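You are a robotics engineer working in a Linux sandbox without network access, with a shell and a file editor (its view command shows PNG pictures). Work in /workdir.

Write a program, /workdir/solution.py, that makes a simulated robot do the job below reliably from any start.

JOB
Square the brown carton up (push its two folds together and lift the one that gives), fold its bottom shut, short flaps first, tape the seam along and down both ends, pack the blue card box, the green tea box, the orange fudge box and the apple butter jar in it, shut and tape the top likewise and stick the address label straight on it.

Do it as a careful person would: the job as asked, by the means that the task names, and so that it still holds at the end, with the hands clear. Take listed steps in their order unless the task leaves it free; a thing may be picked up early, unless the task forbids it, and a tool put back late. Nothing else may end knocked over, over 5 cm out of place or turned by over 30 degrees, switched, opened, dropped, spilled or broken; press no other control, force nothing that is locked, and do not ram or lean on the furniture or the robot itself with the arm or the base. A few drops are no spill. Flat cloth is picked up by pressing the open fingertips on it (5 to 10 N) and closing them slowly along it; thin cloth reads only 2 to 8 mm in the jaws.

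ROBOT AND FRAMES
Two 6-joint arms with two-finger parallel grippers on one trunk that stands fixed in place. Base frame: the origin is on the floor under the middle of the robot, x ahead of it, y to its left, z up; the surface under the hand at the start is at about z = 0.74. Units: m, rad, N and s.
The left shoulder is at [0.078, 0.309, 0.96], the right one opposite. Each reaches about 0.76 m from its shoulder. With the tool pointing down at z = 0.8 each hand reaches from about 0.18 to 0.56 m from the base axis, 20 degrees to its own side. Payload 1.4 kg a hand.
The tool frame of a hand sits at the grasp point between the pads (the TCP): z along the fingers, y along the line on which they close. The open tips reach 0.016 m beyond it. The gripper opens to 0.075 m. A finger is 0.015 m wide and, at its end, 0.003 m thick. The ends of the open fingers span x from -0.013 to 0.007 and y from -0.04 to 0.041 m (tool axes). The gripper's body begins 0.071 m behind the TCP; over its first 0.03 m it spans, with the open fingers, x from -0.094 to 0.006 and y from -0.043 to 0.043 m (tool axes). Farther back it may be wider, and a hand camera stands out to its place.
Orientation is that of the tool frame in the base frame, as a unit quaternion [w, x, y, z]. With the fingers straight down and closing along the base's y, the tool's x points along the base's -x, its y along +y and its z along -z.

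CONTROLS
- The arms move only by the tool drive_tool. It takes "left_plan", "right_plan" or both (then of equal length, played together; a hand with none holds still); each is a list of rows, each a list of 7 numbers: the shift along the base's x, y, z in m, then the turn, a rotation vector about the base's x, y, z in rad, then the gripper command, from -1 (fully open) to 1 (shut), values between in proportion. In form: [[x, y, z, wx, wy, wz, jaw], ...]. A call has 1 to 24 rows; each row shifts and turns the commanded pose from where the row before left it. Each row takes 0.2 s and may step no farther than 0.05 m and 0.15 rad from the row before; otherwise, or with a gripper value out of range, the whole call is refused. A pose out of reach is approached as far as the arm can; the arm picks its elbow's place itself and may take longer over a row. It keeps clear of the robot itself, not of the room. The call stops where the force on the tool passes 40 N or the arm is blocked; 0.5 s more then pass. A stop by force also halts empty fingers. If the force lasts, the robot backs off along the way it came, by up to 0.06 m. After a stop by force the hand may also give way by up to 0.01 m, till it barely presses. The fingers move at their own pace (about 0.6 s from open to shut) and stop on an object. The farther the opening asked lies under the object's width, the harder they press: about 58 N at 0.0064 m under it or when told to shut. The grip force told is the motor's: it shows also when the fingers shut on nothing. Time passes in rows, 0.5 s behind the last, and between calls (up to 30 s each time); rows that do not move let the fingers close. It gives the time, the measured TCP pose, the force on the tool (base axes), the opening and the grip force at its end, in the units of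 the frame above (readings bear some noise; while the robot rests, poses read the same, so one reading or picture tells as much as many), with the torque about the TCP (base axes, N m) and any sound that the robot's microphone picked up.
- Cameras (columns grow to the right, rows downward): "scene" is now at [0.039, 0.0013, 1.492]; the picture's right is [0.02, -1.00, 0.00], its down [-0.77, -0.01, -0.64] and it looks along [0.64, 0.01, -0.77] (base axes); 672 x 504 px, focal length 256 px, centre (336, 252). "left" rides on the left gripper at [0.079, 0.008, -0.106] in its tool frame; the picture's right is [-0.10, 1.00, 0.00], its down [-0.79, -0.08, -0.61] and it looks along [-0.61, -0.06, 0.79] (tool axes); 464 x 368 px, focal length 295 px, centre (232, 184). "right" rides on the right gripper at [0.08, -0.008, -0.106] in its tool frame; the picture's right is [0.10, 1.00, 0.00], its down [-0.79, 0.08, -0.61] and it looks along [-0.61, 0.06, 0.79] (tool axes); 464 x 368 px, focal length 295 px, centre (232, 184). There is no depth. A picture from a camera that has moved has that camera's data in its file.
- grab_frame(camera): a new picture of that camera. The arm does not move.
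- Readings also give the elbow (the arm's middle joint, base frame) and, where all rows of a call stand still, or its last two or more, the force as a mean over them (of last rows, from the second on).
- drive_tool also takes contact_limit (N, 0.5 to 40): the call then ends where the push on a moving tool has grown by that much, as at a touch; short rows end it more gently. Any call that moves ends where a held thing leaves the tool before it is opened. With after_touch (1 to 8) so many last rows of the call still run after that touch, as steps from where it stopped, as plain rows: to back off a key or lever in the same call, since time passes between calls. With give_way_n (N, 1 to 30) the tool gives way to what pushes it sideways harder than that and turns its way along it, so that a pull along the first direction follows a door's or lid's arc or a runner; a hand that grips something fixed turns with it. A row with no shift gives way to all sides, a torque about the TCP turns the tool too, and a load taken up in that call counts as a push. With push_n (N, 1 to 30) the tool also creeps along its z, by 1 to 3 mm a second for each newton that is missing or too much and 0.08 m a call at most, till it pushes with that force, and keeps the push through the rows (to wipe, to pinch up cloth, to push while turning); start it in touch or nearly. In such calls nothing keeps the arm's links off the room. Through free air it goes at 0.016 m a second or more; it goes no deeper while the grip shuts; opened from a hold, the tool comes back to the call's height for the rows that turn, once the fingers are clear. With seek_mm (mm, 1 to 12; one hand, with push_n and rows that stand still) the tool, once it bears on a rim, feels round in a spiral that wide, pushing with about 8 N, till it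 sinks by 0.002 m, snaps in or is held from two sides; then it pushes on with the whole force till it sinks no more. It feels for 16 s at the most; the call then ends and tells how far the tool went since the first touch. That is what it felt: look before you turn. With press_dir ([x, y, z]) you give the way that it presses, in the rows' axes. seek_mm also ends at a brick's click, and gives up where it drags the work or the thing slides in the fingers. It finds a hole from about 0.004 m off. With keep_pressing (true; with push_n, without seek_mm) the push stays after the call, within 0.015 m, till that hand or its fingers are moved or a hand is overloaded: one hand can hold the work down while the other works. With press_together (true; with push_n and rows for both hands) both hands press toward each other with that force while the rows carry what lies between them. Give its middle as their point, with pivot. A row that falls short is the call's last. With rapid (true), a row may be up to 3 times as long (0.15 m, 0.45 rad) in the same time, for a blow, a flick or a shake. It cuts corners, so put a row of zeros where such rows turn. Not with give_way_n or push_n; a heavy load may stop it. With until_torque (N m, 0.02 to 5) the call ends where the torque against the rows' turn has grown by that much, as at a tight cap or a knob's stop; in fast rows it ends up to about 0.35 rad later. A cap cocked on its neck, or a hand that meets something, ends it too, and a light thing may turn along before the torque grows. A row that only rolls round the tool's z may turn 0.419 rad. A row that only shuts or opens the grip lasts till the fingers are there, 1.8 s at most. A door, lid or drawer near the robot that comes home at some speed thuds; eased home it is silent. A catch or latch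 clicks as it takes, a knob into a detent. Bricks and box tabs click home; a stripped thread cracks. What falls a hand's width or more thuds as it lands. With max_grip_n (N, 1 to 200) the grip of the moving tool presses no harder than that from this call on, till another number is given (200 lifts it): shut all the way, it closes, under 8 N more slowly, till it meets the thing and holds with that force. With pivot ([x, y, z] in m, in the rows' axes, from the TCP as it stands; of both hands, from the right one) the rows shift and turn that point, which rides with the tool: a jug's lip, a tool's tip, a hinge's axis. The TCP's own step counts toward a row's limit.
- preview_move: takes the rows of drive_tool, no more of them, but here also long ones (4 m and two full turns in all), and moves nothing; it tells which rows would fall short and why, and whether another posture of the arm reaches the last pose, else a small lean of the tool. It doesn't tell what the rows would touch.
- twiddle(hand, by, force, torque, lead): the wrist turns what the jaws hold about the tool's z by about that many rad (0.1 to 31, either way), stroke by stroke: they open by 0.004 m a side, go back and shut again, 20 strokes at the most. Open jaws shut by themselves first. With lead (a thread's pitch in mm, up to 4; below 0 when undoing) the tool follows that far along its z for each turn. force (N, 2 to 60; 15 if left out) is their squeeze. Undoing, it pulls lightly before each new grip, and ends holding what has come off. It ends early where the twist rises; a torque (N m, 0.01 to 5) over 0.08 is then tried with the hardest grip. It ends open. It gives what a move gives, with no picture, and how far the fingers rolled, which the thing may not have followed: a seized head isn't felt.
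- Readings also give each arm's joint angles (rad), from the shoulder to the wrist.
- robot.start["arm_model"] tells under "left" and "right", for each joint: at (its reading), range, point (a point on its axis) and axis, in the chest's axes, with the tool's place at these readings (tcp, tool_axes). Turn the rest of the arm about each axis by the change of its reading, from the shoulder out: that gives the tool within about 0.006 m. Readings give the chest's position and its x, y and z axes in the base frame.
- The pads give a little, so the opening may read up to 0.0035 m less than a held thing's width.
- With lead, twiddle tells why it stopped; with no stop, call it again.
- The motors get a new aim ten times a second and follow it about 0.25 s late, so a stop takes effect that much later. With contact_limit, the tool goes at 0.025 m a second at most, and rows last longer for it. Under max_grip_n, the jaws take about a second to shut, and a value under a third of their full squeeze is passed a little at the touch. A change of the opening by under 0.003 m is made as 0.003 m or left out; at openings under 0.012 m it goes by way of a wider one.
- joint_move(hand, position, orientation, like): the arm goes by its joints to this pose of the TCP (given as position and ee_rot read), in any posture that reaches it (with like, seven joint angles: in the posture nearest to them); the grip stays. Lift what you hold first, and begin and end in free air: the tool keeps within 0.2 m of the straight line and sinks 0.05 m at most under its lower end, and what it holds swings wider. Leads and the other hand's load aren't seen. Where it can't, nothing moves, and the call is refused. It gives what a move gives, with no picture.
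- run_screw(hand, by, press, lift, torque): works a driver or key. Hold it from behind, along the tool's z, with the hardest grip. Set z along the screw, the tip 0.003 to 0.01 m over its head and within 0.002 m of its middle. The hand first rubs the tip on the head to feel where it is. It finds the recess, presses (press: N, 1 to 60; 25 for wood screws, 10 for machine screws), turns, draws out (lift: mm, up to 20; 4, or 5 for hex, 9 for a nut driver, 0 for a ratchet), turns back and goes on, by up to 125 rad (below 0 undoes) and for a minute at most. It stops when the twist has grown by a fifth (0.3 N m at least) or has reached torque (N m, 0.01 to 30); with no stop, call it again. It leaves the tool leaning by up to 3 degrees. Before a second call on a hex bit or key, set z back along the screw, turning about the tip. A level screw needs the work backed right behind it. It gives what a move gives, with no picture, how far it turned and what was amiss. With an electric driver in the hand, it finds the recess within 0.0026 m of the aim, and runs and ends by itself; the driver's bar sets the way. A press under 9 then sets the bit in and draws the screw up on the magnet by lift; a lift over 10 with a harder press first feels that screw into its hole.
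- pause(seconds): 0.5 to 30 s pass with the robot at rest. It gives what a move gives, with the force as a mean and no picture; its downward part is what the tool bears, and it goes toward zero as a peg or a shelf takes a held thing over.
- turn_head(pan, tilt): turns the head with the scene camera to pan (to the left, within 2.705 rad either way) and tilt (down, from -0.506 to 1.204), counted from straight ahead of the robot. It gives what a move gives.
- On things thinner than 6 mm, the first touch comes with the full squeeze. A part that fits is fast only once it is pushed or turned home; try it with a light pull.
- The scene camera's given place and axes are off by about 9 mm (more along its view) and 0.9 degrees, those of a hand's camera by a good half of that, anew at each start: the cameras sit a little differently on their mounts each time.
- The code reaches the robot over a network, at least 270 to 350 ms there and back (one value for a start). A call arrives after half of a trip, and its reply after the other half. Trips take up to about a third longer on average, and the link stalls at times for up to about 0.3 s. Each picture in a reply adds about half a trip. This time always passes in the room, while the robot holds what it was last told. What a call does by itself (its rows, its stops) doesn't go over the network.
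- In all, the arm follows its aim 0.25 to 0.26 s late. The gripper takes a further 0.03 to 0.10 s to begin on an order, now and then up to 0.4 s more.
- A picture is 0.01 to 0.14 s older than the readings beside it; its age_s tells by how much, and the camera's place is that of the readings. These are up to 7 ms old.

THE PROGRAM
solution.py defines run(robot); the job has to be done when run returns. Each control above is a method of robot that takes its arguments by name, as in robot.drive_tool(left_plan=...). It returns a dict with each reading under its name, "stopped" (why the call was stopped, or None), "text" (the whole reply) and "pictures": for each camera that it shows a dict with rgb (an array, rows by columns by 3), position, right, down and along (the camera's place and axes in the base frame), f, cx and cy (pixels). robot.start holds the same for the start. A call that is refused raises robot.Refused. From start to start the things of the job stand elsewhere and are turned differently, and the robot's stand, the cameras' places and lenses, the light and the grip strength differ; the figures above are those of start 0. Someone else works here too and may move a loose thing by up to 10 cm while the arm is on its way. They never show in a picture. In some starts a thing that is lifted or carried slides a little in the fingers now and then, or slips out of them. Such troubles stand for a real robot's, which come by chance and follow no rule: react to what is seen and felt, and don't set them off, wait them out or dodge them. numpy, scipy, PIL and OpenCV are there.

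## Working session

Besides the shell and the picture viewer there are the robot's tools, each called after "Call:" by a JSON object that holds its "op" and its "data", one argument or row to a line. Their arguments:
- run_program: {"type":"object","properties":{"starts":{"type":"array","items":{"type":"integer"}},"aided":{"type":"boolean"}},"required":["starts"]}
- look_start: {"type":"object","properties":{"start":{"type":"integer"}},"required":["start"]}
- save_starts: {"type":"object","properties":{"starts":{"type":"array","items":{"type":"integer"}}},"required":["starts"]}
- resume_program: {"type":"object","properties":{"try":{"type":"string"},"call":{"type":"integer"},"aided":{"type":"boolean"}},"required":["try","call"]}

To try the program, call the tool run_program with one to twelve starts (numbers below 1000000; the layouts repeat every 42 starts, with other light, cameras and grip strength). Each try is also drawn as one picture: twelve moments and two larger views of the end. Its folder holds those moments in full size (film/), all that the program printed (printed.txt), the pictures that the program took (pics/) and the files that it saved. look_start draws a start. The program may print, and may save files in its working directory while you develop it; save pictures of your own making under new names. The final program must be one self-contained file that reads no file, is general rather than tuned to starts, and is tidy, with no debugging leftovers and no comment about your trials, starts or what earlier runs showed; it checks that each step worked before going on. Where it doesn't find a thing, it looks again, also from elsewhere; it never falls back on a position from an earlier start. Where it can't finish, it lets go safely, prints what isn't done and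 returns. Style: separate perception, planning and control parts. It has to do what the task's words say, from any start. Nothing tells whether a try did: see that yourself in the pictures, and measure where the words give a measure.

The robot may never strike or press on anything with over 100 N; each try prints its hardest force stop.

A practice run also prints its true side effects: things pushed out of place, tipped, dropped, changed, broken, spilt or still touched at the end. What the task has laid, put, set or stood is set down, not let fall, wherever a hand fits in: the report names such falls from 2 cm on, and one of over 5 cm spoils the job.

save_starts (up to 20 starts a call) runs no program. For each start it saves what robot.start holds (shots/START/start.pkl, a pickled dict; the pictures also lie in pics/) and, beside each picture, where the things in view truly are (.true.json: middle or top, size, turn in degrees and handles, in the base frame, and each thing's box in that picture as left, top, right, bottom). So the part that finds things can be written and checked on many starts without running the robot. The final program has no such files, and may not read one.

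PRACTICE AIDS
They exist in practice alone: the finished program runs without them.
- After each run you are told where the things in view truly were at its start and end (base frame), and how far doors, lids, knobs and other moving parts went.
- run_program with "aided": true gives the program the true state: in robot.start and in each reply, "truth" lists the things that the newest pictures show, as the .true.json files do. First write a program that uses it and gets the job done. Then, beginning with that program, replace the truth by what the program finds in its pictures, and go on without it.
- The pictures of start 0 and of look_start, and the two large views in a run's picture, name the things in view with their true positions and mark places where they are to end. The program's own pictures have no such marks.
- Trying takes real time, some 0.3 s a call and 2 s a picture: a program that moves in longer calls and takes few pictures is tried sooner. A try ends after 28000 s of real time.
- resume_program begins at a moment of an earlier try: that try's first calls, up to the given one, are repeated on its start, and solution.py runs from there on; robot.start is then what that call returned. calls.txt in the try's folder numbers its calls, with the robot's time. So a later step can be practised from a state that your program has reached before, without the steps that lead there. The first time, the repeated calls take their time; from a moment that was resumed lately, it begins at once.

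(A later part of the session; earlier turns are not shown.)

```bash
cd /workdir && python - <<'E'
import re
p='src/60_scripts.py'; s=open(p).read()
a=s.index('def plan_wedging'); b=s.index('def plan_short_flaps')
s=s[:a]+'''def plan_steadying(carton, target, room):
    """The right hand pinches the near flap, slides the carton to its place and holds it there."""
    left_by, roll, along = choices((20, 5, 35), (90, -90), (-0.05, -0.02))
    frames = carton.toward(target, np.linspace(0, 1, 4)).child(carton.frame.local(carton.rim.origin))

    def phase(frame, gap, *rises):
        points = vectors(-Carton.WIDE / 2, along, Carton.FLAP - 0.01 + V(*rises))
        return Path(RIGHT, points, tilted(0, left_by, roll), gap, spot=NIL).within(frame)
    return (choose(((left_by - 20) / 25) ** 2 + 10 * (along + 0.05),
                   (room.touching(*carton.boxes()), phase(carton.rim, 0.06, 0.06, 0)),
                   (room, phase(frames, 0, 0)),
                   (room, phase(target.rim, 0.04, 0, 0.05)))
            + sweep(room, frames.place(carton.rim.local(carton.points())[:, None])))


'''+s[b:]
s=s.replace('''def plan_short_flaps(carton, room):
    """Fold both short flaps; the left hand holds its one down, the right bends its one well over."""
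''','''def plan_short_flaps(carton, room, *beside):
    """The left hand folds its short flap and holds it down; the right bends its one well over.

    The first push comes close to the near wall, which is held: further off it would shear the carton.
    """
''')
s=s.replace('''        points, pushes = flap_keys(TO_LEFT, angle, 0.053, 0.022, clear, force * ramp(angle, carton.left - 6, 1.6 * carton.left))
        turn = Rz(askew) @ tilted(0, -np.interp(angle, (0, 90), (58, 68)), roll)
        return room, Path(LEFT, points + shift, turn, 0, pushes + extra).within(rim)
    angles = np.linspace(carton.left - 6, 90, 11)
''','''        along = np.interp(angle, (45, 85), (-0.05, 0.022))
        points, pushes = flap_keys(TO_LEFT, angle, np.interp(angle, (0, 70), (0.062, 0.053)), along, clear, force)
        turn = Rz(askew) @ tilted(0, -np.interp(angle, (0, 90), (58, 68)), roll)
        return room.beside(*beside), Path(LEFT, points + shift, turn, 0, pushes + extra).within(rim)
    angles = np.linspace(-6, 90, 11)
''')
s=s.replace('''    angles = np.linspace(-6, 90, 11)
    lean, inward, upright, roll''','''    lean, inward, upright, roll''')
open(p,'w').write(s)

p='src/65_places.py'; s=open(p).read()
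s=s.replace('''    plan = sweep(room, carton.points())
    short = plan_short_flaps(carton, room)
''','''    plan = plan_steadying(carton, carton, room)
    short = plan_short_flaps(carton, room, plan.paths[1][-1:])
''')
s=s.replace("plan_sealing(carton, table, room) + plan_wedging(carton, room) + Plan","plan_sealing(carton, table, room) + Plan")
open(p,'w').write(s)

p='src/80_job.py'; s=open(p).read()
a=s.index('    def wedge(self)'); b=s.index('        driver.follow(bend,')
s=s[:a]+'''    def steady(self, target):
        """Hold the open carton at its place with the right hand; tell the way to let go of it."""
        driver, carton = self.driver, self.look()
        target = replace(carton, x=target.x, y=target.y, yaw=target.yaw)
        take, slide, leave = plan_steadying(carton, target, self.room(carton))
        self.go(take)
        self.eye.confirm(carton)
        driver.follow(take, step=0.012, every=3, steer=[RIGHT], guard=0.015)
        driver.settle(RIGHT)
        if not 0.001 < driver.grip(RIGHT, 0) < 0.007:
            raise Setback('the flap is not in the jaws')
        driver.follow(slide, step=0.01, every=6, steer=[RIGHT])
        self.eye.carton([target])
        return leave

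    def fold(self, place):
        """Fold the short flaps, then the long ones; the left hand is left holding them down."""
        let_go = self.steady(place)
        driver, scene, carton = self.driver, self.scene, self.scene.carton
        room = self.room(carton)
        left_in, left_fold, left_hold, left_out, right_in, right_fold, bend, right_out = plan_short_flaps(
            carton, room, driver.here(RIGHT))
        near_in, near_fold, near_hold, near_out, far_in, far_fold, hold = plan_long_flaps(carton, room, left_hold)
        self.go(left_in)
        driver.follow(left_in, step=0.015)
        driver.settle(LEFT, within=0.002)
        driver.follow(left_fold, step=0.012, every=3, steer=[LEFT], guard=0.025)
        driver.follow(left_hold, step=0.004, guard=0.03)
        scene.carton = replace(carton, left=90)
        driver.grip(RIGHT, let_go.gaps[0])
        driver.follow(let_go)
        self.go(right_in)
        driver.follow(right_in, step=0.015)
        driver.follow(right_fold, step=0.012, every=3, steer=[RIGHT], guard=0.025)
'''+s[b:]
s=s.replace("'fold the bottom shut': self.fold,","'fold the bottom shut': lambda: self.fold(self.places.upturned),")
s=s.replace("'fold the top shut': self.fold,","'fold the top shut': lambda: self.fold(self.places.upright),")
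open(p,'w').write(s)
E
sed -i "s/^def closing(c).*/def closing(c): return plan_steadying(c,c,room)+(p:=plan_short_flaps(c,room,plan_steadying(c,c,room).paths[1]))+plan_long_flaps(c,room,p.paths[2])/; s/'wedge':lambda c:plan_wedging(S(c,False),room),/'steady1':lambda c:plan_steadying(S(c,False),S(c,False),room),'steady2':lambda c:plan_steadying(S(c,True),S(c,True),room),/" t_map.py
grep -n "def ramp" -A3 src/*.py; python build.py && OMP_NUM_THREADS=1 timeout 500 python t_map.py steady1:10,34,55 close1:22,34 close2:22,34
```

```text
src/40_perception.py:5:def ramp(values, zero, one):
src/40_perception.py-6-    return np.clip((values - zero) / (one - zero), 0, 1)
src/40_perception.py-7-
src/40_perception.py-8-
steady1 yaws (10, 34, 55) y [-0.04 -0.07 -0.1  -0.13 -0.16 -0.19 -0.22 -0.25]
0.33   0  1  1  3 r. r. r. r. | r. r. r. r. r. r. r. r. | r. r. r. r. r. r. r. r. |
0.36   1  1  2  3 r. r. r. r. | r. r. r. r. r. r. r. r. | r. r. r. r. r. r. r. r. |
0.39   1  1  2  4 r. r. r. r. | r. r. r. r. r. r. r. r. | r. r. r. r. r. r. r. r. |
0.42   1  2  3  9 r. r. r. r. | r. r. r. r. r. r. r. r. | r. r. r. r. r. r. r. r. |
0.45   2  3  8 r. r. r. r. r. | r. r. r. r. r. r. r. r. | r. r. r. r. r. r. r. r. |
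0.48   6  8  9 r. r. r. r. r. | r. r. r. r. r. r. r. r. | r. r. r. r. r. r. r. r. |
0.51   8 r. r. r. r. r. r. r. | r. r. r. r. r. r. r. r. | r. r. r. r. r. r. r. r. |
0.00 s each
close1 yaws (22, 34) y [-0.04 -0.07 -0.1  -0.13 -0.16 -0.19 -0.22 -0.25]
0.33   8 10 r. r. r. r. r. r. | r. r. r. r. r. r. r. r. |
0.36   9 15 r. r. r. r. r. r. | r. r. r. r. r. r. r. r. |
0.39  15 r. r. r. r. r. r. r. | r. r. r. r. r. r. r. r. |
0.42  r. r. r. r. r. r. r. r. | r. r. r. r. r. r. r. r. |
0.45  r. r. r. r. r. r. r. r. | r. r. r. r. r. r. r. r. |
0.48  r. r. r. r. r. r. r. r. | r. r. r. r. r. r. r. r. |
0.51  r. r. r. r. r. r. r. r. | r. r. r. r. r. r. r. r. |
0.01 s each
close2 yaws (22, 34) y [-0.04 -0.07 -0.1  -0.13 -0.16 -0.19 -0.22 -0.25]
0.33   6  6  6  6  7  7  8 11 | l# l# l# l# l# l# l# 18 |
0.36   6  6  6  6  7  7  8 10 |  8  8  8  7  8 10 11 12 |
0.39   6  6  6  6  7  7  7  9 |  8  8  8  7  8  9 11 12 |
0.42   6  6  6  7  7  7  7  9 |  8  7  7  8  8 10 11 11 |
0.45   6  7  7  7  7  7  8 10 |  9  9  9  9 11 12 12 13 |
0.48   8  8  8  8  9  9 10 13 | 11 10 10 10 11 12 13 14 |
0.51  10 10 10 10 10 10 13 l. | r. r. 12 11 12 13 r. r. |
0.07 s each
```

```bash
cd /workdir && python - <<'E'
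p='src/60_scripts.py'; s=open(p).read()
s=s.replace("choices((20, 5, 35), (90, -90), (-0.05, -0.02))","choices((0, 15, -15, -30, -45), (90, -90), (-0.05, -0.02, -0.085))")
s=s.replace("Carton.FLAP - 0.01 + V(*rises))","Carton.FLAP - 0.015 + V(*rises))")
s=s.replace("((left_by - 20) / 25) ** 2 + 10 * (along + 0.05),","(left_by / 35) ** 2 + 10 * np.abs(along + 0.05),")
s=s.replace("phase(carton.rim, 0.06, 0.06, 0))","phase(carton.rim, 0.06, 0.045, 0))").replace("phase(target.rim, 0.04, 0, 0.05)))","phase(target.rim, 0.04, 0, 0.042)))")
open(p,'w').write(s)
E
python build.py && OMP_NUM_THREADS=1 timeout 500 python t_map.py steady1:10,22,34,55; python why.py steady1:.435,-.11,34 close1:.435,-.11,34
```

```text
steady1 yaws (10, 22, 34, 55) y [-0.04 -0.07 -0.1  -0.13 -0.16 -0.19 -0.22 -0.25]
0.33   1  1  1  2  3 r.  4  3 |  2  2  3  4  3  3  2  1 |  3  3  3  2  2  1  1  1 |  1  1  1  1  0  0  0  0 |
0.36   1  1  2  2  3  4  3  2 |  2  2  3  4  3  2  2  1 |  4  3  2  2  1  1  1  1 |  1  1  1  1  0  0  0  0 |
0.39   1  1  2  2  3  4  3  2 |  3  3  4  3  3  2  1  1 |  5  3  2  2  1  1  1  1 |  1  1  1  1  1  0  0  0 |
0.42   1  2  2  3  3  4  3  2 |  4 r. r.  3  2  2  1  1 |  5  3  2  2  1  1  1  1 |  1  1  2  1  1  1  1  0 |
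0.45   2  2  3  3  4  4  3  2 | r. r. r.  4  3  2  1  1 | 10  4  3  2  1  1  1  1 |  2  2  2  2  1  1  1  1 |
0.48   4  4 r. r. r. r.  4  3 | r. r. r.  5  3  2  2  1 | 10  4  3  2  2  1  1  2 |  3  2  2  2  2  2  2  2 |
0.51  r. r. r. r. r. r.  5  4 | r. r. r. 10  4  3  2  2 | r.  5  3  2  2  2  2  2 |  4  3  2  2  2  2  2  2 |
0.01 s each
-- steady1:.435,-.11,34
right variant [-15.     90.     -0.085] of 15 own 0.5 margin 0.09 (ph 0) phase 0 key 1 0.032 ('touch', 5) [-0.028 -0.008 -0.048]
cost 2.2
-- close1:.435,-.11,34
right variant [-15.     90.     -0.085] of 15 own 0.5 margin 0.09 (ph 0) phase 0 key 1 0.032 ('touch', 5) [-0.028 -0.008 -0.048]
right variant [-15.     90.     -0.085] of 15 own 0.5 margin 0.09 (ph 0) phase 0 key 1 0.032 ('touch', 5) [-0.028 -0.008 -0.048]
left variant [ 12. -15.] of 9 own 1.6 margin 0.50 (ph 3) phase 2 key 0 0.011 ('touch', 4) [-0.028  0.008 -0.048]
right variant [30. 20. 18. 70.] of 10 own 1.4 margin 0.23 (ph 0) phase 1 key 10 0.012 ('touch', 5) [-0.009  0.03  -0.086]
right variant [35. 20.  0.] of 33 own 0.0 margin 0.43 (ph 0) phase 2 key 0 0.054 ('touch', 1) [-0.006 -0.011 -0.06 ]
left variant [  0. -48.] of 12 own 0.0 margin 0.70 (ph 0) phase 2 key 0 0.023 ('arm', 0) [-0.079 -0.016 -0.08 ]
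cost 10.1
```

```bash
cd /workdir && for r in 059 060 061 062; do echo == $r; grep -v "^ *$" runs/${r}_start19/printed.txt | cut -c1-150 | tail -22; done
```

```text
== 059
# stand it bottom up 105 283s
 C 461 -168 2 ly s91 [0 0 0 0]  ~ -6,-0,-1 
 c 460 -168 2 ly s91 [-0 2 -1 1] 
pinch 0.0025
 C 460 -83 37 up s91 [0 0 0 0]  ~ -1,-4,-0 s85
# fold the bottom shut 125 332s
 C 460 -83 37 up s91 [0 0 0 0]  ~ 1,-6,1 
 c 464 -87 37 up s86 [-0 1 -0 1] 
shorts [ 63.1 -46.7 116.8] [-1.2  4.7 -0.9]
 c 486 -40 74 up s52 [2 0 -1 -1] 
near [40.1 22.9 43.7]
 c 536 -61 67 up s54 [1 1 -1 -1] 
Trying to fold the bottom shut: stopped in row 5 (left hand): the arm was blocked (hand on something outside); the commanded pose is now the measured 
Not done: fold the bottom shut; tape the bottom; lay it on its side; stand it upright; pack the blue card box; pack the green tea box; pack the apple 
== 060
   123 carry r[-2,0,0] 406 -130 36 up s87 [-0 2 -1 1] res63
   125 unpinch r[-3,-1,-2] 396 -146 39 up s86 [-0 1 0 1] 
   127 settle r[-2,-2,-4] 396 -146 39 up s86 [-0 1 0 1] 
   129 leave r[-2,-2,-6] 401 -141 39 up s86 [-0 1 0 1] 
 C 397 -136 39 up s91 [0 0 0 0]  ~ 0,-5,-0 s85
# fold the bottom shut 132 335s
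 C 397 -136 39 up s91 [0 0 0 0]  ~ 1,-5,1 
 c 401 -141 39 up s86 [-0 1 0 1] 
   140 - l[0,0,-1] r[-1,-1,2] 402 -141 39 up s86 [-0 1 0 1] 
   141 left_in l[0,0,-1] r[-1,-1,2] 402 -141 39 up s86 [-0 1 0 1] 
   145 - l[1,-1,3] 402 -141 39 up s86 [-0 1 0 6] 
   147 - l[0,-2,1] 405 -146 39 up s86 [-0 4 0 16] 
   149 - l[1,0,-2] 405 -146 39 up s86 [-0 4 0 31] 
   151 - l[1,2,-7] 404 -145 39 up s86 [-0 4 0 42] 
   153 - l[2,4,-13] 405 -146 39 up s86 [-1 4 0 52] 
   155 - l[3,6,-15] 403 -127 39 up s87 [-1 1 0 64] 
   157 - l[3,2,0] 397 -97 40 up s88 [-1 1 0 83] 
   159 - l[2,2,-5] 399 -84 40 up s88 [-1 1 0 83] 
   160 left_fold l[2,2,-5] 399 -84 40 up s88 [-1 1 0 83] 
   162 left_hold l[0,0,0] 400 -81 40 up s88 [-1 1 0 85] 
Trying to fold the bottom shut: an arm fell short.
Not done: fold the bottom shut; tape the bottom; lay it on its side; stand it upright; pack the blue card box; pack the green tea box; pack the apple 
== 061
# stand it bottom up 105 283s
 C 460 -168 2 ly s91 [0 0 0 0]  ~ -6,-0,-1 
 c 460 -168 2 ly s91 [-0 2 -1 1] 
   114 enter r[0,0,0] 460 -168 2 ly s91 [-0 2 -1 1] 
   116 hook r[-1,0,4] 521 -164 1 ly s90 [-0 2 -1 1] res89
   118 pinch r[0,0,5] 517 -161 2 ly s87 [-0 2 -1 1] res89
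   123 carry r[-2,0,0] 405 -131 35 up s87 [-0 2 -1 1] res64
   125 land r[-3,-1,1] 406 -130 36 up s87 [-0 2 -1 1] res47
   128 settle r[-1,0,-2] 410 -133 36 up s86 [-0 1 0 1] 
   130 leave r[-1,0,1] 410 -133 36 up s86 [-0 1 0 1] 
 C 407 -128 36 up s91 [0 0 0 0]  ~ -1,-4,0 s85
# fold the bottom shut 133 337s
 C 407 -128 36 up s91 [0 0 0 0]  ~ 1,-7,1 
Trying to fold the bottom shut: the left hand has no room for the move.
Not done: fold the bottom shut; tape the bottom; lay it on its side; stand it upright; pack the blue card box; pack the green tea box; pack the apple 
== 062
# stand it bottom up 105 283s
 C 460 -168 2 ly s91 [0 0 0 0]  ~ -6,-0,-1 
 c 460 -168 2 ly s91 [-0 2 -1 1] 
   114 enter r[1,1,0] 460 -168 2 ly s91 [-0 2 -1 1] 
   116 hook r[-1,0,5] ypr 0,-59,0 foot 590,-164,0 
   118 pinch r[-1,1,5] ypr 5,-60,-5 foot 589,-171,2 
   123 carry r[-1,0,0] ypr 35,-27,-3 foot 378,-156,18 
   128 land r[-4,-4,-8] ypr 34,-4,-1 foot 385,-147,2 
   132 leave r[-1,0,4] 420 -117 40 up s90 [-0 1 8 1] 
 C 419 -116 40 up s91 [0 0 0 0]  ~ -6,-2,2 s88
# fold the bottom shut 135 340s
 C 419 -116 40 up s91 [0 0 0 0]  ~ -5,-3,1 
 c 420 -117 40 up s90 [-0 1 8 1] 
   141 approach l[0,0,0] 420 -117 40 up s90 [-0 1 8 1] 
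   147 fold l[0,6,-31] 470 -173 41 up s83 [-0 1 8 3] 
Trying to fold the bottom shut: the left hand met something.
Not done: fold the bottom shut; tape the bottom; lay it on its side; stand it upright; pack the blue card box; pack the green tea box; pack the apple 
```

```bash
cd /workdir
cat > /tmp/m.py <<'E'
import core,t_map,sys
from core import *
room=t_map.room
def f(c,arm,shut):
    p=plan_raising(arm,Carton(.443,-.15,2,shear=90,tail_shut=shut),c,room); t=p.paths[4].turns[-1]
    n=t[:,1]; return Plan(cost=90-np.degrees(np.arcsin(abs(n[2]))))
for arm in ARMS:
  for shut in (0,1):
    t_map.F['r']=lambda c:f(c,arm,shut); print(arm.name,shut); t_map.show('r',(5,20,34),xs=np.arange(.33,.49,.03),ys=np.arange(-.04,-.22,-.04))
E
sed -i 's/choices((0, 25, 45), (30, 40), (75, 65), (0, 0.04))/choices((0, 25, 45, 55), (30, 40), (85, 80, 75, 70, 65), (0, 0.04, 0.07, -0.04))/; s/(75 - last) \/ 25 + 12 \* along,/(85 - last) * 9 + 12 * np.abs(along),/' src/60_scripts.py; python build.py; OMP_NUM_THREADS=1 PYTHONPATH=. timeout 500 python /tmp/m.py
```

```text
Traceback (most recent call last):
  File "/tmp/m.py", line 1, in <module>
    import core,t_map,sys
  File "/workdir/core.py", line 10, in <module>
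    import cv2
ModuleNotFoundError: No module named 'cv2'
```

```bash
cd /workdir && echo $PYTHONPATH; cp /tmp/m.py tmp_m.py; OMP_NUM_THREADS=1 timeout 500 python tmp_m.py
```

```text
left 0
r yaws (5, 20, 34) y [-0.04 -0.08 -0.12 -0.16 -0.2 ]
0.33  85 85 85 85 85 | 85 85 85 85 85 | t# t# t# t# t# |
0.36  85 85 85 85 85 | 85 85 85 85 85 | 85 85 85 85 85 |
0.39  85 85 85 85 85 | 85 85 85 85 85 | 85 85 85 85 85 |
0.42  85 85 85 85 85 | 85 85 85 85 85 | 85 85 85 85 85 |
0.45  85 85 85 85 80 | 85 85 85 85 85 | 85 85 85 85 85 |
0.48  85 85 80 75 70 | 85 85 85 85 85 | 85 85 85 85 85 |
0.01 s each
left 1
r yaws (5, 20, 34) y [-0.04 -0.08 -0.12 -0.16 -0.2 ]
0.33  85 85 85 85 85 | 85 85 85 85 85 | t# t# t# t# t# |
0.36  85 85 85 85 85 | 85 85 85 85 85 | 85 85 85 85 85 |
0.39  85 85 85 85 85 | 85 85 85 85 85 | 85 85 85 85 85 |
0.42  85 85 85 85 85 | 85 85 85 85 85 | 85 85 85 85 85 |
0.45  85 85 85 85 85 | 85 85 85 85 85 | 85 85 85 85 85 |
0.48  85 85 85 85 80 | 85 85 85 85 85 | 85 85 85 85 85 |
0.01 s each
right 0
r yaws (5, 20, 34) y [-0.04 -0.08 -0.12 -0.16 -0.2 ]
0.33  85 85 85 85 85 | 85 85 85 85 85 | t# t# t# t# t# |
0.36  85 85 85 85 85 | 85 85 80 80 80 | 75 75 80 80 80 |
0.39  85 85 85 85 85 | 80 80 80 80 80 | 75 75 75 80 80 |
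0.42  85 85 85 85 80 | 75 75 75 75 75 | 70 75 75 75 80 |
0.45  80 80 80 80 75 | 70 70 75 75 75 | 65 70 70 75 75 |
0.48  75 75 75 75 75 | 65 65 70 70 70 | 65 65 70 70 75 |
0.01 s each
right 1
r yaws (5, 20, 34) y [-0.04 -0.08 -0.12 -0.16 -0.2 ]
0.33  85 85 85 85 85 | 85 85 85 85 85 | t# t# t# t# t# |
0.36  85 85 85 85 85 | 85 85 85 85 85 | 85 85 85 85 85 |
0.39  85 85 85 85 85 | 85 85 85 85 85 | 80 85 85 85 85 |
0.42  85 85 85 85 85 | 85 85 85 85 85 | 75 80 85 85 85 |
0.45  85 85 85 85 85 | 75 80 80 80 80 | 75 75 80 80 85 |
0.48  80 80 80 80 80 | 70 75 75 75 80 | 70 75 75 80 80 |
0.01 s each
```

```bash
cd /workdir && sed -i 's/(85, 80, 75, 70, 65), (0, 0.04, 0.07, -0.04))/(88, 81), (0, 0.04))/; s/(85 - last) \* 9 + 12 \* np.abs(along),/(88 - last) \/ 7 + 12 * along,/; s/choices((0, 25, 45, 55), (30, 40)/choices((0, 25, 38, 50), (30, 40)/' src/60_scripts.py; python build.py
python - <<'E'
import re
s=open('t_map.py').read()
s=re.sub(r" 'raise1':.*\n 'raise1to':.*\n 'raise3':.*\n"," 'raise1':lambda c:either(lambda a:plan_raising(a,replace(c,shear=90),Carton(.435,-.11,34),room)),\n 'raise1to':lambda c:either(lambda a:plan_raising(a,Carton(.443,-.15,2,shear=90),c,room)),\n 'raise3':lambda c:either(lambda a:plan_raising(a,replace(c,shear=90,tail_shut=True),Carton(.435,-.15,28),room)),\n",s)
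open('t_map.py','w').write(s)
E
OMP_NUM_THREADS=1 timeout 500 python t_map.py raise1:-15,0,15 raise3:-10,10,25; python why.py raise1:.46,-.168,2 raise3:.465,-.13,10
```

```text
raise1 yaws (-15, 0, 15) y [-0.04 -0.07 -0.1  -0.13 -0.16 -0.19 -0.22 -0.25]
0.33   4  5  4  4  4  4  4  5 | r. r. r. r. r. r. r. r. | r. r. r. r. r. r. r. r. |
0.36   2  2  2  2  2  2  2  2 |  3  4  4  6 r. r. r. r. | r. r. r. r. r. r. r. r. |
0.39   2  2  1  1  1  1  1  2 |  2  2  2  2  3  4  5  7 |  6 r. r. r. r. r. r. r. |
0.42   2  1  1  1  1  1  1  1 |  1  1  1  1  2  2  2  3 |  2  3  5  6  7 r. r. r. |
0.45   1  1  1  1  1  1  1  2 |  1  1  1  1  1  1  2  2 |  1  2  2  2  3  3  5  6 |
0.48   1  1  1  1  1  1  2  2 |  1  1  1  1  1  1  1  2 |  1  1  1  1  2  2  2  4 |
0.51   1  1  1  1  1  2  2  2 |  1  1  1  1  1  1  2  2 |  1  1  1  1  1  1  2  2 |
0.01 s each
raise3 yaws (-10, 10, 25) y [-0.04 -0.07 -0.1  -0.13 -0.16 -0.19 -0.22 -0.25]
0.33   7  6  5  5  5  6  6  6 | r#  9  6  6  6  7 r. r. |  6  6  7 10 r. r. r. r. |
0.36   2  2  2  2  2  2  2  2 |  6  4  3  3  3  3 r. r. |  2  2  2  4 r. r. r. r. |
0.39   2  1  1  1  1  2  1  1 |  3  2  2  2  2  2  4 r. |  2  2  2  2 r. r. r. r. |
0.42   2  1  1  1  1  1  1  1 |  2  2  1  1  1  1  2  4 |  1  1  1  1  2  3  4 r. |
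0.45   1  1  1  1  1  1  1  1 |  1  1  1  1  1  1  1  2 |  1  1  1  1  1  2  2 r. |
0.48   1  1  1  1  1  1  1  1 |  1  1  1  1  1  1  1  1 |  1  1  1  1  1  1  2  3 |
0.51   1  1  1  1  1  1  1  1 |  1  1  1  1  1  1  1  1 |  1  1  1  1  1  1  1  2 |
0.02 s each
-- raise1:.46,-.168,2
left variant [50. 30. 88.  0.] of 12 own 1.2 margin 0.34 (ph 3) phase 0 key 0 0.035 ('fix', 1) link6
right no reach: best variant 3 phase 5 key 1 margin -0.26 [ 0.49  0.94  0.24  1.79  1.55 -1.67]
cost 1.2
-- raise3:.465,-.13,10
left variant [50. 30. 88.  0.] of 14 own 1.2 margin 0.46 (ph 5) phase 0 key 0 0.028 ('fix', 1) link6
right variant [ 0. 30. 81.  0.] of 6 own 1.0 margin 0.22 (ph 5) phase 0 key 0 0.048 ('fix', 0) [-0.079  0.016 -0.08 ]
cost 1.1
```

```bash
cd /workdir && sed -i "s/(88, 81), (0, 0.04))/(88, 81), (0, 0.04))/; s/(askew \/ 45) \*\* 2 + (first - 30)/(askew \/ 55) ** 2 + (first - 30)/" src/60_scripts.py && sed -i "/print('table %.1f ledge/d; /print('felt', flat.frame/d" src/80_job.py && python build.py e_job.py 058 "square" "PEEK='stand,fold,tape'"
```

```text
resume 058_start19 call 67 88169
```

Call:
{"op": "resume_program", "data": {
  "try": "058_start19",
  "call": 67,
  "aided": true
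}}

```text
start 19: the program ran to its end; ended at 279 s after 34 calls; force stops 0; side effects: none; picture: runs/063_start19/film.png
truly, at the start (base frame, m): blue card box middle [0.434, 0.144, 0.75], turned -100.0 degrees; brown carton inside top [0.404, -0.172, 0.823], turned -87.0 degrees; green tea box middle [0.302, 0.18, 0.759], turned 10.0 degrees; orange fudge box middle [0.436, 0.259, 0.755], turned 123.0 degrees; apple butter jar middle [0.615, 0.021, 0.764], turned 136.0 degrees; address label middle [0.565, 0.14, 0.815], turned -90.0 degrees; brown carton left bottom flap middle [0.36, -0.144, 0.748], turned to 0.0 degrees (shut 90.0, open 0.0); brown carton front bottom flap middle [0.358, -0.174, 0.742], turned to 0.0 degrees (shut 90.0, open 0.0); brown carton left wall middle [0.447, -0.14, 0.748], turned to 2.0 degrees (shut 90.0, open 0.0); brown carton back bottom flap middle [0.364, -0.334, 0.751], turned to 0.0 degrees (shut 90.0, open 0.0); brown carton back wall middle [0.456, -0.33, 0.751], turned to 178.0 degrees (shut 90.0, open 0.0); brown carton left top flap middle [0.535, -0.136, 0.748], turned to 0.0 degrees (shut 90.0, open 0.0); brown carton front top flap middle [0.54, -0.166, 0.742], turned to 0.0 degrees (shut 90.0, open 0.0); brown carton back top flap middle [0.547, -0.326, 0.751], turned to 0.0 degrees (shut 90.0, open 0.0); red tape gun middle [0.434, -0.536, 0.769], turned 10.0 degrees; leaflet middle [0.759, -0.22, 0.873], turned -90.0 degrees
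truly, at the end (base frame, m): brown carton middle [0.466, -0.17, 0.742], turned -90.0 degrees; blue card box middle [0.434, 0.144, 0.75], turned -100.0 degrees; green tea box middle [0.302, 0.18, 0.759], turned 10.0 degrees; orange fudge box middle [0.436, 0.259, 0.755], turned 123.0 degrees; apple butter jar middle [0.615, 0.021, 0.764], turned 136.0 degrees; address label middle [0.565, 0.14, 0.815], turned -90.0 degrees
truly, parts that move: brown carton left bottom flap turns from 90 (shut) to 0 (open) degrees: 0 at the start, 0 to 1.4 on the way, 1.3 at the end; brown carton front bottom flap turns from 90 (shut) to 0 (open) degrees: 0 at the start, 0 to 0 on the way, -0 at the end; brown carton left wall turns from 90 (shut) to 0 (open) degrees: 2 at the start, 2 to 135 on the way, 91.2 at the end; brown carton back bottom flap turns from 90 (shut) to 0 (open) degrees: 0 at the start, -0.8 to 0.4 on the way, -0.8 at the end; brown carton back wall turns from 90 (shut) to 0 (open) degrees: 178 at the start, 45 to 178 on the way, 88.8 at the end; brown carton left top flap turns from 90 (shut) to 0 (open) degrees: 0 at the start, 0 to 0 on the way, 0 at the end; brown carton front top flap turns from 90 (shut) to 0 (open) degrees: 0 at the start, 0 to 0 on the way, 0 at the end; brown carton back top flap turns from 90 (shut) to 0 (open) degrees: 0 at the start, 0 to 0 on the way, 0 at the end
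# square the carton 67 194s
 C 449 -170 3 ly s2 [0 0 0 0]  ~ -7,0,-0 
 c 449 -169 3 ly s2 [0 0 0 0] 
 c 466 -168 0 ly s18 [-0 1 -0 0] 
 C 467 -170 0 ly s2 [0 0 0 0]  ~ -6,1,-1 s92
Trying to square the carton: the carton is not square.
Not done: square the carton; stand it bottom up; fold the bottom shut; tape the bottom; lay it on its side; stand it upright; pack the blue card box; pack the green tea box; pack the apple butter jar; pack the orange fudge box; fold the top shut; tape the top; stick the label on; put the tape gun back.
```

```bash
cd /workdir && sed -i 's/most=144/most=140/' src/60_scripts.py && python - <<'E'
s=open('e_job.py').read()
s=s.replace("t,e=true_carton(ROBOT.truth,shapes[0])\n        if t: print(' C'","t,e=true_carton(ROBOT.truth,replace(shapes[0],shear=seen.shear) if seen and free else shapes[0])\n        if t: print(' C'")
open('e_job.py','w').write(s)
E
python build.py e_job.py 058 "stand it b" "PEEK='stand,fold,tape'"
```

```text
resume 058_start19 call 105 88179
```

Call:
{"op": "resume_program", "data": {
  "try": "058_start19",
  "call": 105,
  "aided": true
}}

```text
start 19: the program ran to its end; ended at 369 s after 46 calls; force stops 0; side effects: care carton left bottom is still touched; care carton front bottom is still touched; picture: runs/064_start19/film.png
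truly, at the start (base frame, m): blue card box middle [0.434, 0.144, 0.75], turned -100.0 degrees; brown carton inside top [0.404, -0.172, 0.823], turned -87.0 degrees; green tea box middle [0.302, 0.18, 0.759], turned 10.0 degrees; orange fudge box middle [0.436, 0.259, 0.755], turned 123.0 degrees; apple butter jar middle [0.615, 0.021, 0.764], turned 136.0 degrees; address label middle [0.565, 0.14, 0.815], turned -90.0 degrees; brown carton left bottom flap middle [0.36, -0.144, 0.748], turned to 0.0 degrees (shut 90.0, open 0.0); brown carton front bottom flap middle [0.358, -0.174, 0.742], turned to 0.0 degrees (shut 90.0, open 0.0); brown carton left wall middle [0.447, -0.14, 0.748], turned to 2.0 degrees (shut 90.0, open 0.0); brown carton back bottom flap middle [0.364, -0.334, 0.751], turned to 0.0 degrees (shut 90.0, open 0.0); brown carton back wall middle [0.456, -0.33, 0.751], turned to 178.0 degrees (shut 90.0, open 0.0); brown carton left top flap middle [0.535, -0.136, 0.748], turned to 0.0 degrees (shut 90.0, open 0.0); brown carton front top flap middle [0.54, -0.166, 0.742], turned to 0.0 degrees (shut 90.0, open 0.0); brown carton back top flap middle [0.547, -0.326, 0.751], turned to 0.0 degrees (shut 90.0, open 0.0); red tape gun middle [0.434, -0.536, 0.769], turned 10.0 degrees; leaflet middle [0.759, -0.22, 0.873], turned -90.0 degrees
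truly, at the end (base frame, m): brown carton middle [0.369, -0.162, 0.874], turned -55.0 degrees; blue card box middle [0.434, 0.144, 0.75], turned -100.0 degrees; brown carton inside top [0.436, -0.115, 0.918], turned -55.0 degrees; green tea box middle [0.302, 0.18, 0.759], turned 10.0 degrees; apple butter jar middle [0.615, 0.021, 0.764], turned 136.0 degrees; brown carton left bottom flap middle [0.387, -0.057, 0.958], turned to 7.8 degrees (shut 90.0, open 0.0); brown carton left wall middle [0.386, -0.054, 0.871], turned to 66.1 degrees (shut 90.0, open 0.0); brown carton front bottom flap middle [0.368, -0.16, 0.966], turned to -0.9 degrees (shut 90.0, open 0.0); brown carton right bottom flap middle [0.512, -0.235, 0.965], turned to 1.3 degrees (shut 90.0, open 0.0); brown carton right wall middle [0.512, -0.238, 0.877], turned to 66.1 degrees (shut 90.0, open 0.0); brown carton back bottom flap middle [0.528, -0.128, 0.966], turned to 1.2 degrees (shut 90.0, open 0.0); brown carton left top flap middle [0.387, -0.056, 0.784], turned to -0.0 degrees (shut 90.0, open 0.0); brown carton back wall middle [0.529, -0.13, 0.874], turned to 113.9 degrees (shut 90.0, open 0.0); brown carton front top flap middle [0.37, -0.164, 0.783], turned to 1.2 degrees (shut 90.0, open 0.0); brown carton right top flap middle [0.513, -0.241, 0.79], turned to 0.0 degrees (shut 90.0, open 0.0); brown carton back top flap middle [0.53, -0.133, 0.783], turned to 0.2 degrees (shut 90.0, open 0.0)
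truly, parts that move: brown carton left bottom flap turns from 90 (shut) to 0 (open) degrees: 0 at the start, 0 to 7.8 on the way, 7.8 at the end; brown carton front bottom flap turns from 90 (shut) to 0 (open) degrees: 0 at the start, -1 to 0.2 on the way, -0.9 at the end; brown carton left wall turns from 90 (shut) to 0 (open) degrees: 2 at the start, 2 to 90.7 on the way, 66.1 at the end; brown carton back bottom flap turns from 90 (shut) to 0 (open) degrees: 0 at the start, -2.1 to 1.5 on the way, 1.2 at the end; brown carton back wall turns from 90 (shut) to 0 (open) degrees: 178 at the start, 89.3 to 178 on the way, 113.9 at the end; brown carton left top flap turns from 90 (shut) to 0 (open) degrees: 0 at the start, 0 to 0 on the way, -0 at the end; brown carton front top flap turns from 90 (shut) to 0 (open) degrees: 0 at the start, 0 to 2.4 on the way, 1.2 at the end; brown carton back top flap turns from 90 (shut) to 0 (open) degrees: 0 at the start, 0 to 0.3 on the way, 0.2 at the end
# stand it bottom up 105 283s
 C 460 -168 2 ly s91 [0 0 0 0]  ~ -6,-0,-1 
 c 460 -168 2 ly s91 [-0 2 -1 1] 
   114 enter l[0,0,0] 460 -168 2 ly s91 [-0 2 -1 1] 
   116 hook l[2,1,8] ypr 0,-61,0 foot 593,-165,0 
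   118 pinch l[0,1,9] ypr 0,-60,0 foot 585,-166,-2 
   123 carry l[0,1,4] ypr 34,-5,-2 foot 380,-154,9 
   126 land l[-1,0,-5] ypr 34,-1,-3 foot 377,-158,6 
   130 leave l[-2,2,2] 441 -109 33 up s85 [-0 1 1 1] 
 C 441 -111 33 up s84 [0 0 0 0]  ~ -6,3,0 s84
# fold the bottom shut 133 336s
 C 441 -111 33 up s84 [0 0 0 0]  ~ -6,3,1 
 c 440 -109 33 up s85 [-0 1 1 1] 
   140 take r[0,0,0] 440 -109 33 up s85 [-0 1 1 1] 
   143 slide r[-2,1,0] 437 -109 34 up s85 [0 1 1 1] 
 C 437 -109 34 up s85 [0 1 1 1]  ~ -5,-1,1 
   147 left_in l[-2,-2,-2] 437 -109 35 up s85 [0 1 1 1] 
   151 left_fold l[-7,-13,26] 450 -146 35 up s66 [-1 0 1 8] 
Trying to fold the bottom shut: the left hand met something.
Not done: fold the bottom shut; tape the bottom; lay it on its side; stand it upright; pack the blue card box; pack the green tea box; pack the apple butter jar; pack the orange fudge box; fold the top shut; tape the top; stick the label on; put the tape gun back.
```

```bash
cd /workdir
python - <<'E'
p='src/60_scripts.py'; s=open(p).read()
a=s.index('def plan_steadying'); b=s.index('    rim, boxes = carton.rim, replace(carton, near=0, far=0)')
s=s[:a]+'''def plan_steadying(carton, target, room):
    """The right hand pinches its short flap, slides the carton to its place and folds the flap half way.

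    That keeps the carton square; pushed on its flaps alone, it would fold flat again.
    """
    lean, along, most = choices((15, 5, 25), (0, -0.02, 0.02), (48, 40))
    frames = carton.toward(target, np.linspace(0, 1, 4)).child(carton.frame.local(carton.rim.origin))

    def phase(rim, angle, gap, rise=0.0):
        flap = rim.child(V(0, -Carton.LONG / 2, -0.004), Rx(-angle))
        return Path(RIGHT, vectors(along, 0, Carton.FLAP - 0.011 + rise), tilted(lean), gap, spot=NIL).within(flap)
    boxes = replace(target, near=0, far=0).boxes()
    placed = room.touching(*boxes[:5], boxes[6])
    return (choose(((lean - 15) / 20) ** 2 + (48 - most) / 4,
                   (room.touching(*carton.boxes()), phase(carton.rim, carton.right, 0.06, V(0.045, 0))),
                   (room, phase(frames, carton.right, 0)),
                   (placed, phase(target.rim, most * np.linspace(0.25, 1, 4), 0)),
                   (placed, phase(target.rim, most * V(0.7, 0.6), 0.03, V(0, 0.045))))
            + sweep(room, frames.place(carton.rim.local(carton.points())[:, None])))


def plan_short_flaps(carton, room, *beside):
    """The left hand folds its short flap and holds it down; the right bends its one well over."""
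'''+s[b:]
s=s.replace('''        along = np.interp(angle, (45, 85), (-0.05, 0.022))
        points, pushes = flap_keys(TO_LEFT, angle, np.interp(angle, (0, 70), (0.062, 0.053)), along, clear, force)
''','''        points, pushes = flap_keys(TO_LEFT, angle, np.interp(angle, (0, 70), (0.062, 0.053)), 0.022, clear, force)
''')
s=s.replace('''                         right(V(-6, -6), V(0.03, 0.015), shift=np.outer((0.04, 0), UP)),
                         right(angles),''','''                         right(V(10, 10), V(0.025, 0.012), 0, shift=np.outer((0.04, 0), UP)),
                         right(angles[2:], force=ramp(angles[2:], 20, 45)),''')
open(p,'w').write(s)
p='src/65_places.py'; s=open(p).read()
s=s.replace("plan.paths[1][-1:])","plan.paths[2][-1:])")
open(p,'w').write(s)
p='src/80_job.py'; s=open(p).read()
s=s.replace("take, slide, leave = plan_steadying","take, slide, turn, leave = plan_steadying")
s=s.replace('''        self.eye.carton([target])
        return leave''','''        driver.follow(turn, step=0.012, every=4, steer=[RIGHT])
        self.eye.carton([replace(target, shear=90, right=45)])
        return leave''')
s=s.replace('''        driver.grip(RIGHT, let_go.gaps[0])
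        driver.follow(let_go)
''','''        driver.follow(let_go, step=0.008)
''')
s=s.replace("        driver.pause(6)\n","        driver.pause(15)\n")
open(p,'w').write(s)
E
sed -i 's/plan_steadying(c,c,room).paths\[1\]/plan_steadying(c,c,room).paths[2][-1:]/' t_map.py
python build.py && OMP_NUM_THREADS=1 timeout 500 python t_map.py steady1:10,22,34,50 close1:22,34; python why.py close1:.435,-.11,34 close2:.435,-.15,28
```

```text
steady1 yaws (10, 22, 34, 50) y [-0.04 -0.07 -0.1  -0.13 -0.16 -0.19 -0.22 -0.25]
0.33   3  2  2  1  1  1  1  1 |  2  1  1  1  1  1  1  1 |  1  1  1  1  1  1  1  1 |  1  1  1  1  1  1  1  2 |
0.36   3  2  2  1  1  1  1  1 |  2  1  1  1  1  1  1  1 |  1  1  1  1  1  1  1  1 |  2  2  2  2  2  2  2  2 |
0.39   3  2  2  1  1  1  1  1 |  2  1  1  1  1  1  1  1 |  2  1  1  1  1  1  1  2 |  2  2  2  2  2  2  2  2 |
0.42   2  2  2  1  1  1  1  1 |  2  1  1  1  1  1  1  1 |  2  2  2  2  2  2  2  2 |  3  2  2  2  2  2  3  4 |
0.45   3  2  2  2  1  1  1  1 |  2  2  2  2  2  2  2  2 |  2  2  2  2  2  2  2  2 | r. r. r.  5  5 r. r. r. |
0.48   4  2  2  2  2  2  2  2 |  2  2  2  2  2  2  2  2 | r.  5  4  3  3  3  4  5 | r. r. r. r. r. r. r. r. |
0.51  r.  5  2  2  2  2  2  2 | r. r.  4  3  3  3  4  5 | r. r. r. r. r. r. r. r. | r. r. r. r. r. r. r. r. |
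0.01 s each
close1 yaws (22, 34) y [-0.04 -0.07 -0.1  -0.13 -0.16 -0.19 -0.22 -0.25]
0.33   8  8  7  7  8  8 11 13 |  9  8  8  8 10 12 12 r. |
0.36   8  8  7  8  8  8 10 11 |  8  8  9  9  9 11 12 14 |
0.39   9  8  8  8  8  8  9 12 |  9  9  9  9 10 12 12 14 |
0.42   9  9  8  8  9  9 10 12 | 10 10 10 10 11 12 12 13 |
0.45   9  9  9  9 10 10 11 16 | 10 10 10 10 11 12 13 14 |
0.48   9  9  9 10 10 12 15 l. | r. 14 13 14 14 14 15 20 |
0.51  r. r. 12 13 15 l. l. l. | r. r. r. r. r. r. r. r. |
0.07 s each
-- close1:.435,-.11,34
right variant [25.   -0.02 48.  ] of 6 own 0.2 margin 0.33 (ph 0) phase 2 key 3 0.015 ('touch', 5) [-0.009  0.03  -0.086]
right variant [25.   -0.02 48.  ] of 6 own 0.2 margin 0.33 (ph 0) phase 2 key 3 0.015 ('touch', 5) [-0.009  0.03  -0.086]
left variant [ 12. -15.] of 9 own 1.6 margin 0.50 (ph 3) phase 2 key 0 0.011 ('touch', 4) [-0.028  0.008 -0.048]
right variant [30. 20. 18. 70.] of 12 own 1.4 margin 0.24 (ph 0) phase 1 key 8 0.012 ('touch', 5) [-0.009  0.03  -0.086]
right variant [35. 20.  0.] of 33 own 0.0 margin 0.43 (ph 0) phase 2 key 0 0.054 ('touch', 1) [-0.006 -0.011 -0.06 ]
left variant [  0. -48.] of 12 own 0.0 margin 0.70 (ph 0) phase 2 key 0 0.023 ('arm', 0) [-0.079 -0.016 -0.08 ]
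cost 9.7
-- close2:.435,-.15,28
right variant [15.   -0.02 48.  ] of 16 own 0.0 margin 0.42 (ph 0) phase 2 key 3 0.021 ('touch', 5) [ 0.045  0.    -0.115]
right variant [15.   -0.02 48.  ] of 16 own 0.0 margin 0.42 (ph 0) phase 2 key 3 0.021 ('touch', 5) [ 0.045  0.    -0.115]
left variant [ 12. -15.] of 9 own 1.6 margin 0.55 (ph 3) phase 2 key 0 0.011 ('touch', 4) [-0.028  0.008 -0.048]
right variant [15. 20.  8. 70.] of 22 own 1.2 margin 0.19 (ph 0) phase 2 key 5 0.02 ('touch', 2) [-0.006 -0.011 -0.06 ]
right variant [35. 20.  0.] of 33 own 0.0 margin 0.71 (ph 0) phase 2 key 0 0.054 ('touch', 1) [-0.006 -0.011 -0.06 ]
left variant [  0. -48.] of 12 own 0.0 margin 0.80 (ph 0) phase 2 key 0 0.023 ('arm', 0) [-0.079 -0.016 -0.08 ]
cost 7.0
```

```bash
cd /workdir && python build.py e_job.py 064 "fold the b" "PEEK='stand,fold,tape'"
```

```text
resume 064_start19 call 133 88193
```

Call:
{"op": "resume_program", "data": {
  "try": "064_start19",
  "call": 133,
  "aided": true
}}

```text
start 19: the program ran to its end; ended at 373 s after 22 calls; force stops 0; side effects: care carton left bottom is still touched; care carton right bottom is still touched; picture: runs/065_start19/film.png
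truly, at the start (base frame, m): blue card box middle [0.434, 0.144, 0.75], turned -100.0 degrees; brown carton inside top [0.404, -0.172, 0.823], turned -87.0 degrees; green tea box middle [0.302, 0.18, 0.759], turned 10.0 degrees; orange fudge box middle [0.436, 0.259, 0.755], turned 123.0 degrees; apple butter jar middle [0.615, 0.021, 0.764], turned 136.0 degrees; address label middle [0.565, 0.14, 0.815], turned -90.0 degrees; brown carton left bottom flap middle [0.36, -0.144, 0.748], turned to 0.0 degrees (shut 90.0, open 0.0); brown carton front bottom flap middle [0.358, -0.174, 0.742], turned to 0.0 degrees (shut 90.0, open 0.0); brown carton left wall middle [0.447, -0.14, 0.748], turned to 2.0 degrees (shut 90.0, open 0.0); brown carton back bottom flap middle [0.364, -0.334, 0.751], turned to 0.0 degrees (shut 90.0, open 0.0); brown carton back wall middle [0.456, -0.33, 0.751], turned to 178.0 degrees (shut 90.0, open 0.0); brown carton left top flap middle [0.535, -0.136, 0.748], turned to 0.0 degrees (shut 90.0, open 0.0); brown carton front top flap middle [0.54, -0.166, 0.742], turned to 0.0 degrees (shut 90.0, open 0.0); brown carton back top flap middle [0.547, -0.326, 0.751], turned to 0.0 degrees (shut 90.0, open 0.0); red tape gun middle [0.434, -0.536, 0.769], turned 10.0 degrees; leaflet middle [0.759, -0.22, 0.873], turned -90.0 degrees
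truly, at the end (base frame, m): brown carton middle [0.371, -0.178, 0.877], turned -56.0 degrees; blue card box middle [0.434, 0.144, 0.75], turned -100.0 degrees; brown carton inside top [0.437, -0.13, 0.922], turned -56.0 degrees; green tea box middle [0.302, 0.18, 0.759], turned 10.0 degrees; apple butter jar middle [0.615, 0.021, 0.764], turned 136.0 degrees; brown carton left bottom flap middle [0.378, -0.043, 0.958], turned to 6.6 degrees (shut 90.0, open 0.0); brown carton left wall middle [0.378, -0.043, 0.871], turned to 86.8 degrees (shut 90.0, open 0.0); brown carton front bottom flap middle [0.368, -0.174, 0.969], turned to -0.0 degrees (shut 90.0, open 0.0); brown carton back bottom flap middle [0.508, -0.089, 0.969], turned to 0.0 degrees (shut 90.0, open 0.0); brown carton back wall middle [0.511, -0.093, 0.877], turned to 93.2 degrees (shut 90.0, open 0.0); brown carton left top flap middle [0.381, -0.048, 0.784], turned to -0.0 degrees (shut 90.0, open 0.0); brown carton right top flap middle [0.507, -0.232, 0.797], turned to 0.0 degrees (shut 90.0, open 0.0); brown carton front top flap middle [0.374, -0.182, 0.786], turned to 1.2 degrees (shut 90.0, open 0.0); brown carton back top flap middle [0.513, -0.098, 0.786], turned to 0.3 degrees (shut 90.0, open 0.0); leaflet middle [0.759, -0.22, 0.873], turned -90.0 degrees
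truly, parts that move: brown carton left bottom flap turns from 90 (shut) to 0 (open) degrees: 0 at the start, 0 to 6.8 on the way, 6.6 at the end; brown carton front bottom flap turns from 90 (shut) to 0 (open) degrees: 0 at the start, 0 to 0 on the way, -0 at the end; brown carton left wall turns from 90 (shut) to 0 (open) degrees: 2 at the start, 2 to 90.7 on the way, 86.8 at the end; brown carton back bottom flap turns from 90 (shut) to 0 (open) degrees: 0 at the start, -2.1 to 1.5 on the way, 0 at the end; brown carton back wall turns from 90 (shut) to 0 (open) degrees: 178 at the start, 89.3 to 178 on the way, 93.2 at the end; brown carton left top flap turns from 90 (shut) to 0 (open) degrees: 0 at the start, 0 to 0 on the way, -0 at the end; brown carton front top flap turns from 90 (shut) to 0 (open) degrees: 0 at the start, 0 to 1.2 on the way, 1.2 at the end; brown carton back top flap turns from 90 (shut) to 0 (open) degrees: 0 at the start, 0 to 0.3 on the way, 0.3 at the end
# fold the bottom shut 133 337s
 C 441 -111 33 up s84 [0 0 0 0]  ~ -6,3,1 
 c 440 -109 33 up s85 [-0 1 1 1] 
   140 take r[0,0,1] 440 -109 33 up s85 [-0 1 1 1] 
   143 slide r[-1,1,-1] 434 -114 36 up s88 [-0 1 1 1] 
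   147 turn r[-1,-3,0] 433 -113 36 up s88 [-0 0 1 1] 
 C 433 -113 36 up s88 [-0 45 1 1]  ~ -5,-2,0 
   151 left_in l[0,-2,-1] 434 -113 37 up s88 [-0 45 1 1] 
   155 left_fold l[-3,-14,27] ypr 34,0,-3 foot 376,-188,6 
Trying to fold the bottom shut: the left hand met something.
Not done: fold the bottom shut; tape the bottom; lay it on its side; stand it upright; pack the blue card box; pack the green tea box; pack the apple butter jar; pack the orange fudge box; fold the top shut; tape the top; stick the label on; put the tape gun back.
```

```bash
cd /workdir && cat tr.py | head -30; python tr.py 065 149 155 l; ls runs/065_start19/film runs/065_start19/pics | head -40; python - <<'E'
import pickle
for n,name,r,_ in pickle.load(open('/workdir/runs/065_start19/calls.pkl','rb'))[-8:]:
    print(n,name,r.get('time'),r.get('left_force'),r.get('right_force'),r.get('left_joint angles'))
E
```

```text
"""tr.py RUN n0 n1 [arm] : tip places over calls"""
import sys
from dv import *
import core
from core import *
d=sorted(glob.glob('/workdir/runs/%s*'%sys.argv[1]))[-1]; C=pickle.load(open(d+'/calls.pkl','rb')); L=pickle.load(open(d+'/log.pkl','rb'))
core.ROBOT=None; S=loads(L[-1]['state'])
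for a,x in zip(ARMS,S['errors']): a.errors=x
for n,name,r,*x in C:
    if int(sys.argv[2])<=n<=int(sys.argv[3]) and 'left_position' in r:
        o='%d %.0fs'%(n,r['time'])
        for a in ARMS:
            if len(sys.argv)>4 and sys.argv[4]!=a.name[0]: continue
            p,R=a.chain(joints(r,a))[:2]; o+=' | %s'%np.int32((p+R@TIP)*1000)+' F%s g%.0f'%(np.int32(r[a.name+'_force']),r[a.name+'_finger_gap']*1000)
            if len(x)>1 and x[1]: o+=' e%s'%np.int32((x[1][a.name]-p-R@x[2][a.name])*1000)
        print(o,r.get('stopped') or '',r.get('heard') or '')
149 366s | [ 357   26 1016] F[0 0 0] g0  
150 368s | [371   8 979] F[-3  3 -1] g0  
152 369s | [373   8 978] F[-2  0  2] g0  
153 371s | [388 -15 972] F[-1  3  1] g0  
154 372s | [398 -24 936] F[-2  3  0] g0  
runs/065_start19/film:
00_282s.png
01_298s.png
02_315s.png
03_337s.png
04_337s.png
05_347s.png
06_351s.png
07_354s.png
08_360s.png
09_368s.png
10_373s.png
11_373s.png

runs/065_start19/pics:
168_scene.json
168_scene.png
169_scene.json
169_scene.png
172_scene.json
172_scene.png
175_scene.json
175_scene.png
178_scene.json
178_scene.png
182_scene.json
182_scene.png
183_scene.json
183_scene.png
186_scene.json
186_scene.png
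190_scene.json
190_scene.png
148 grab_frame None None None None
149 drive_tool 366.1 [0.4, -0.3, 0.7] [0.7, -0.3, 1.2] [0.606, -0.279, 0.0, 2.286, 0.101, 1.48, 1.232]
150 drive_tool 367.8 [-3.5, 3.3, -1.3] [0.2, -0.2, 0.8] [0.628, -0.145, 0.0, 2.335, -0.084, 1.497, 1.244]
151 grab_frame None None None None
152 drive_tool 369.3 [-2.4, -0.1, 2.5] [-0.6, -0.7, 1.0] [0.623, -0.138, 0.0, 2.34, -0.103, 1.492, 1.248]
153 drive_tool 370.8 [-1.9, 3.2, 1.7] [-0.7, -1.5, 0.1] [0.656, -0.023, 0.0, 2.269, -0.155, 1.517, 1.264]
154 drive_tool 372.3 [-2.9, 3.1, -0.4] [1.5, -2.6, 0.5] [0.668, 0.101, 0.0, 2.274, -0.258, 1.543, 1.267]
155 grab_frame None None None None
```

View /workdir/runs/065_start19/film/11_373s.png

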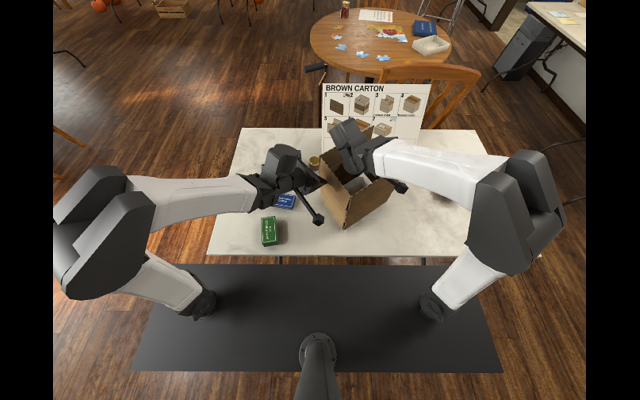

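```bash
cd /workdir && python crop.py runs/065_start19/pics/190_scene.png v/b.png 230 130 470 330 3
```

```text
(no output)
```

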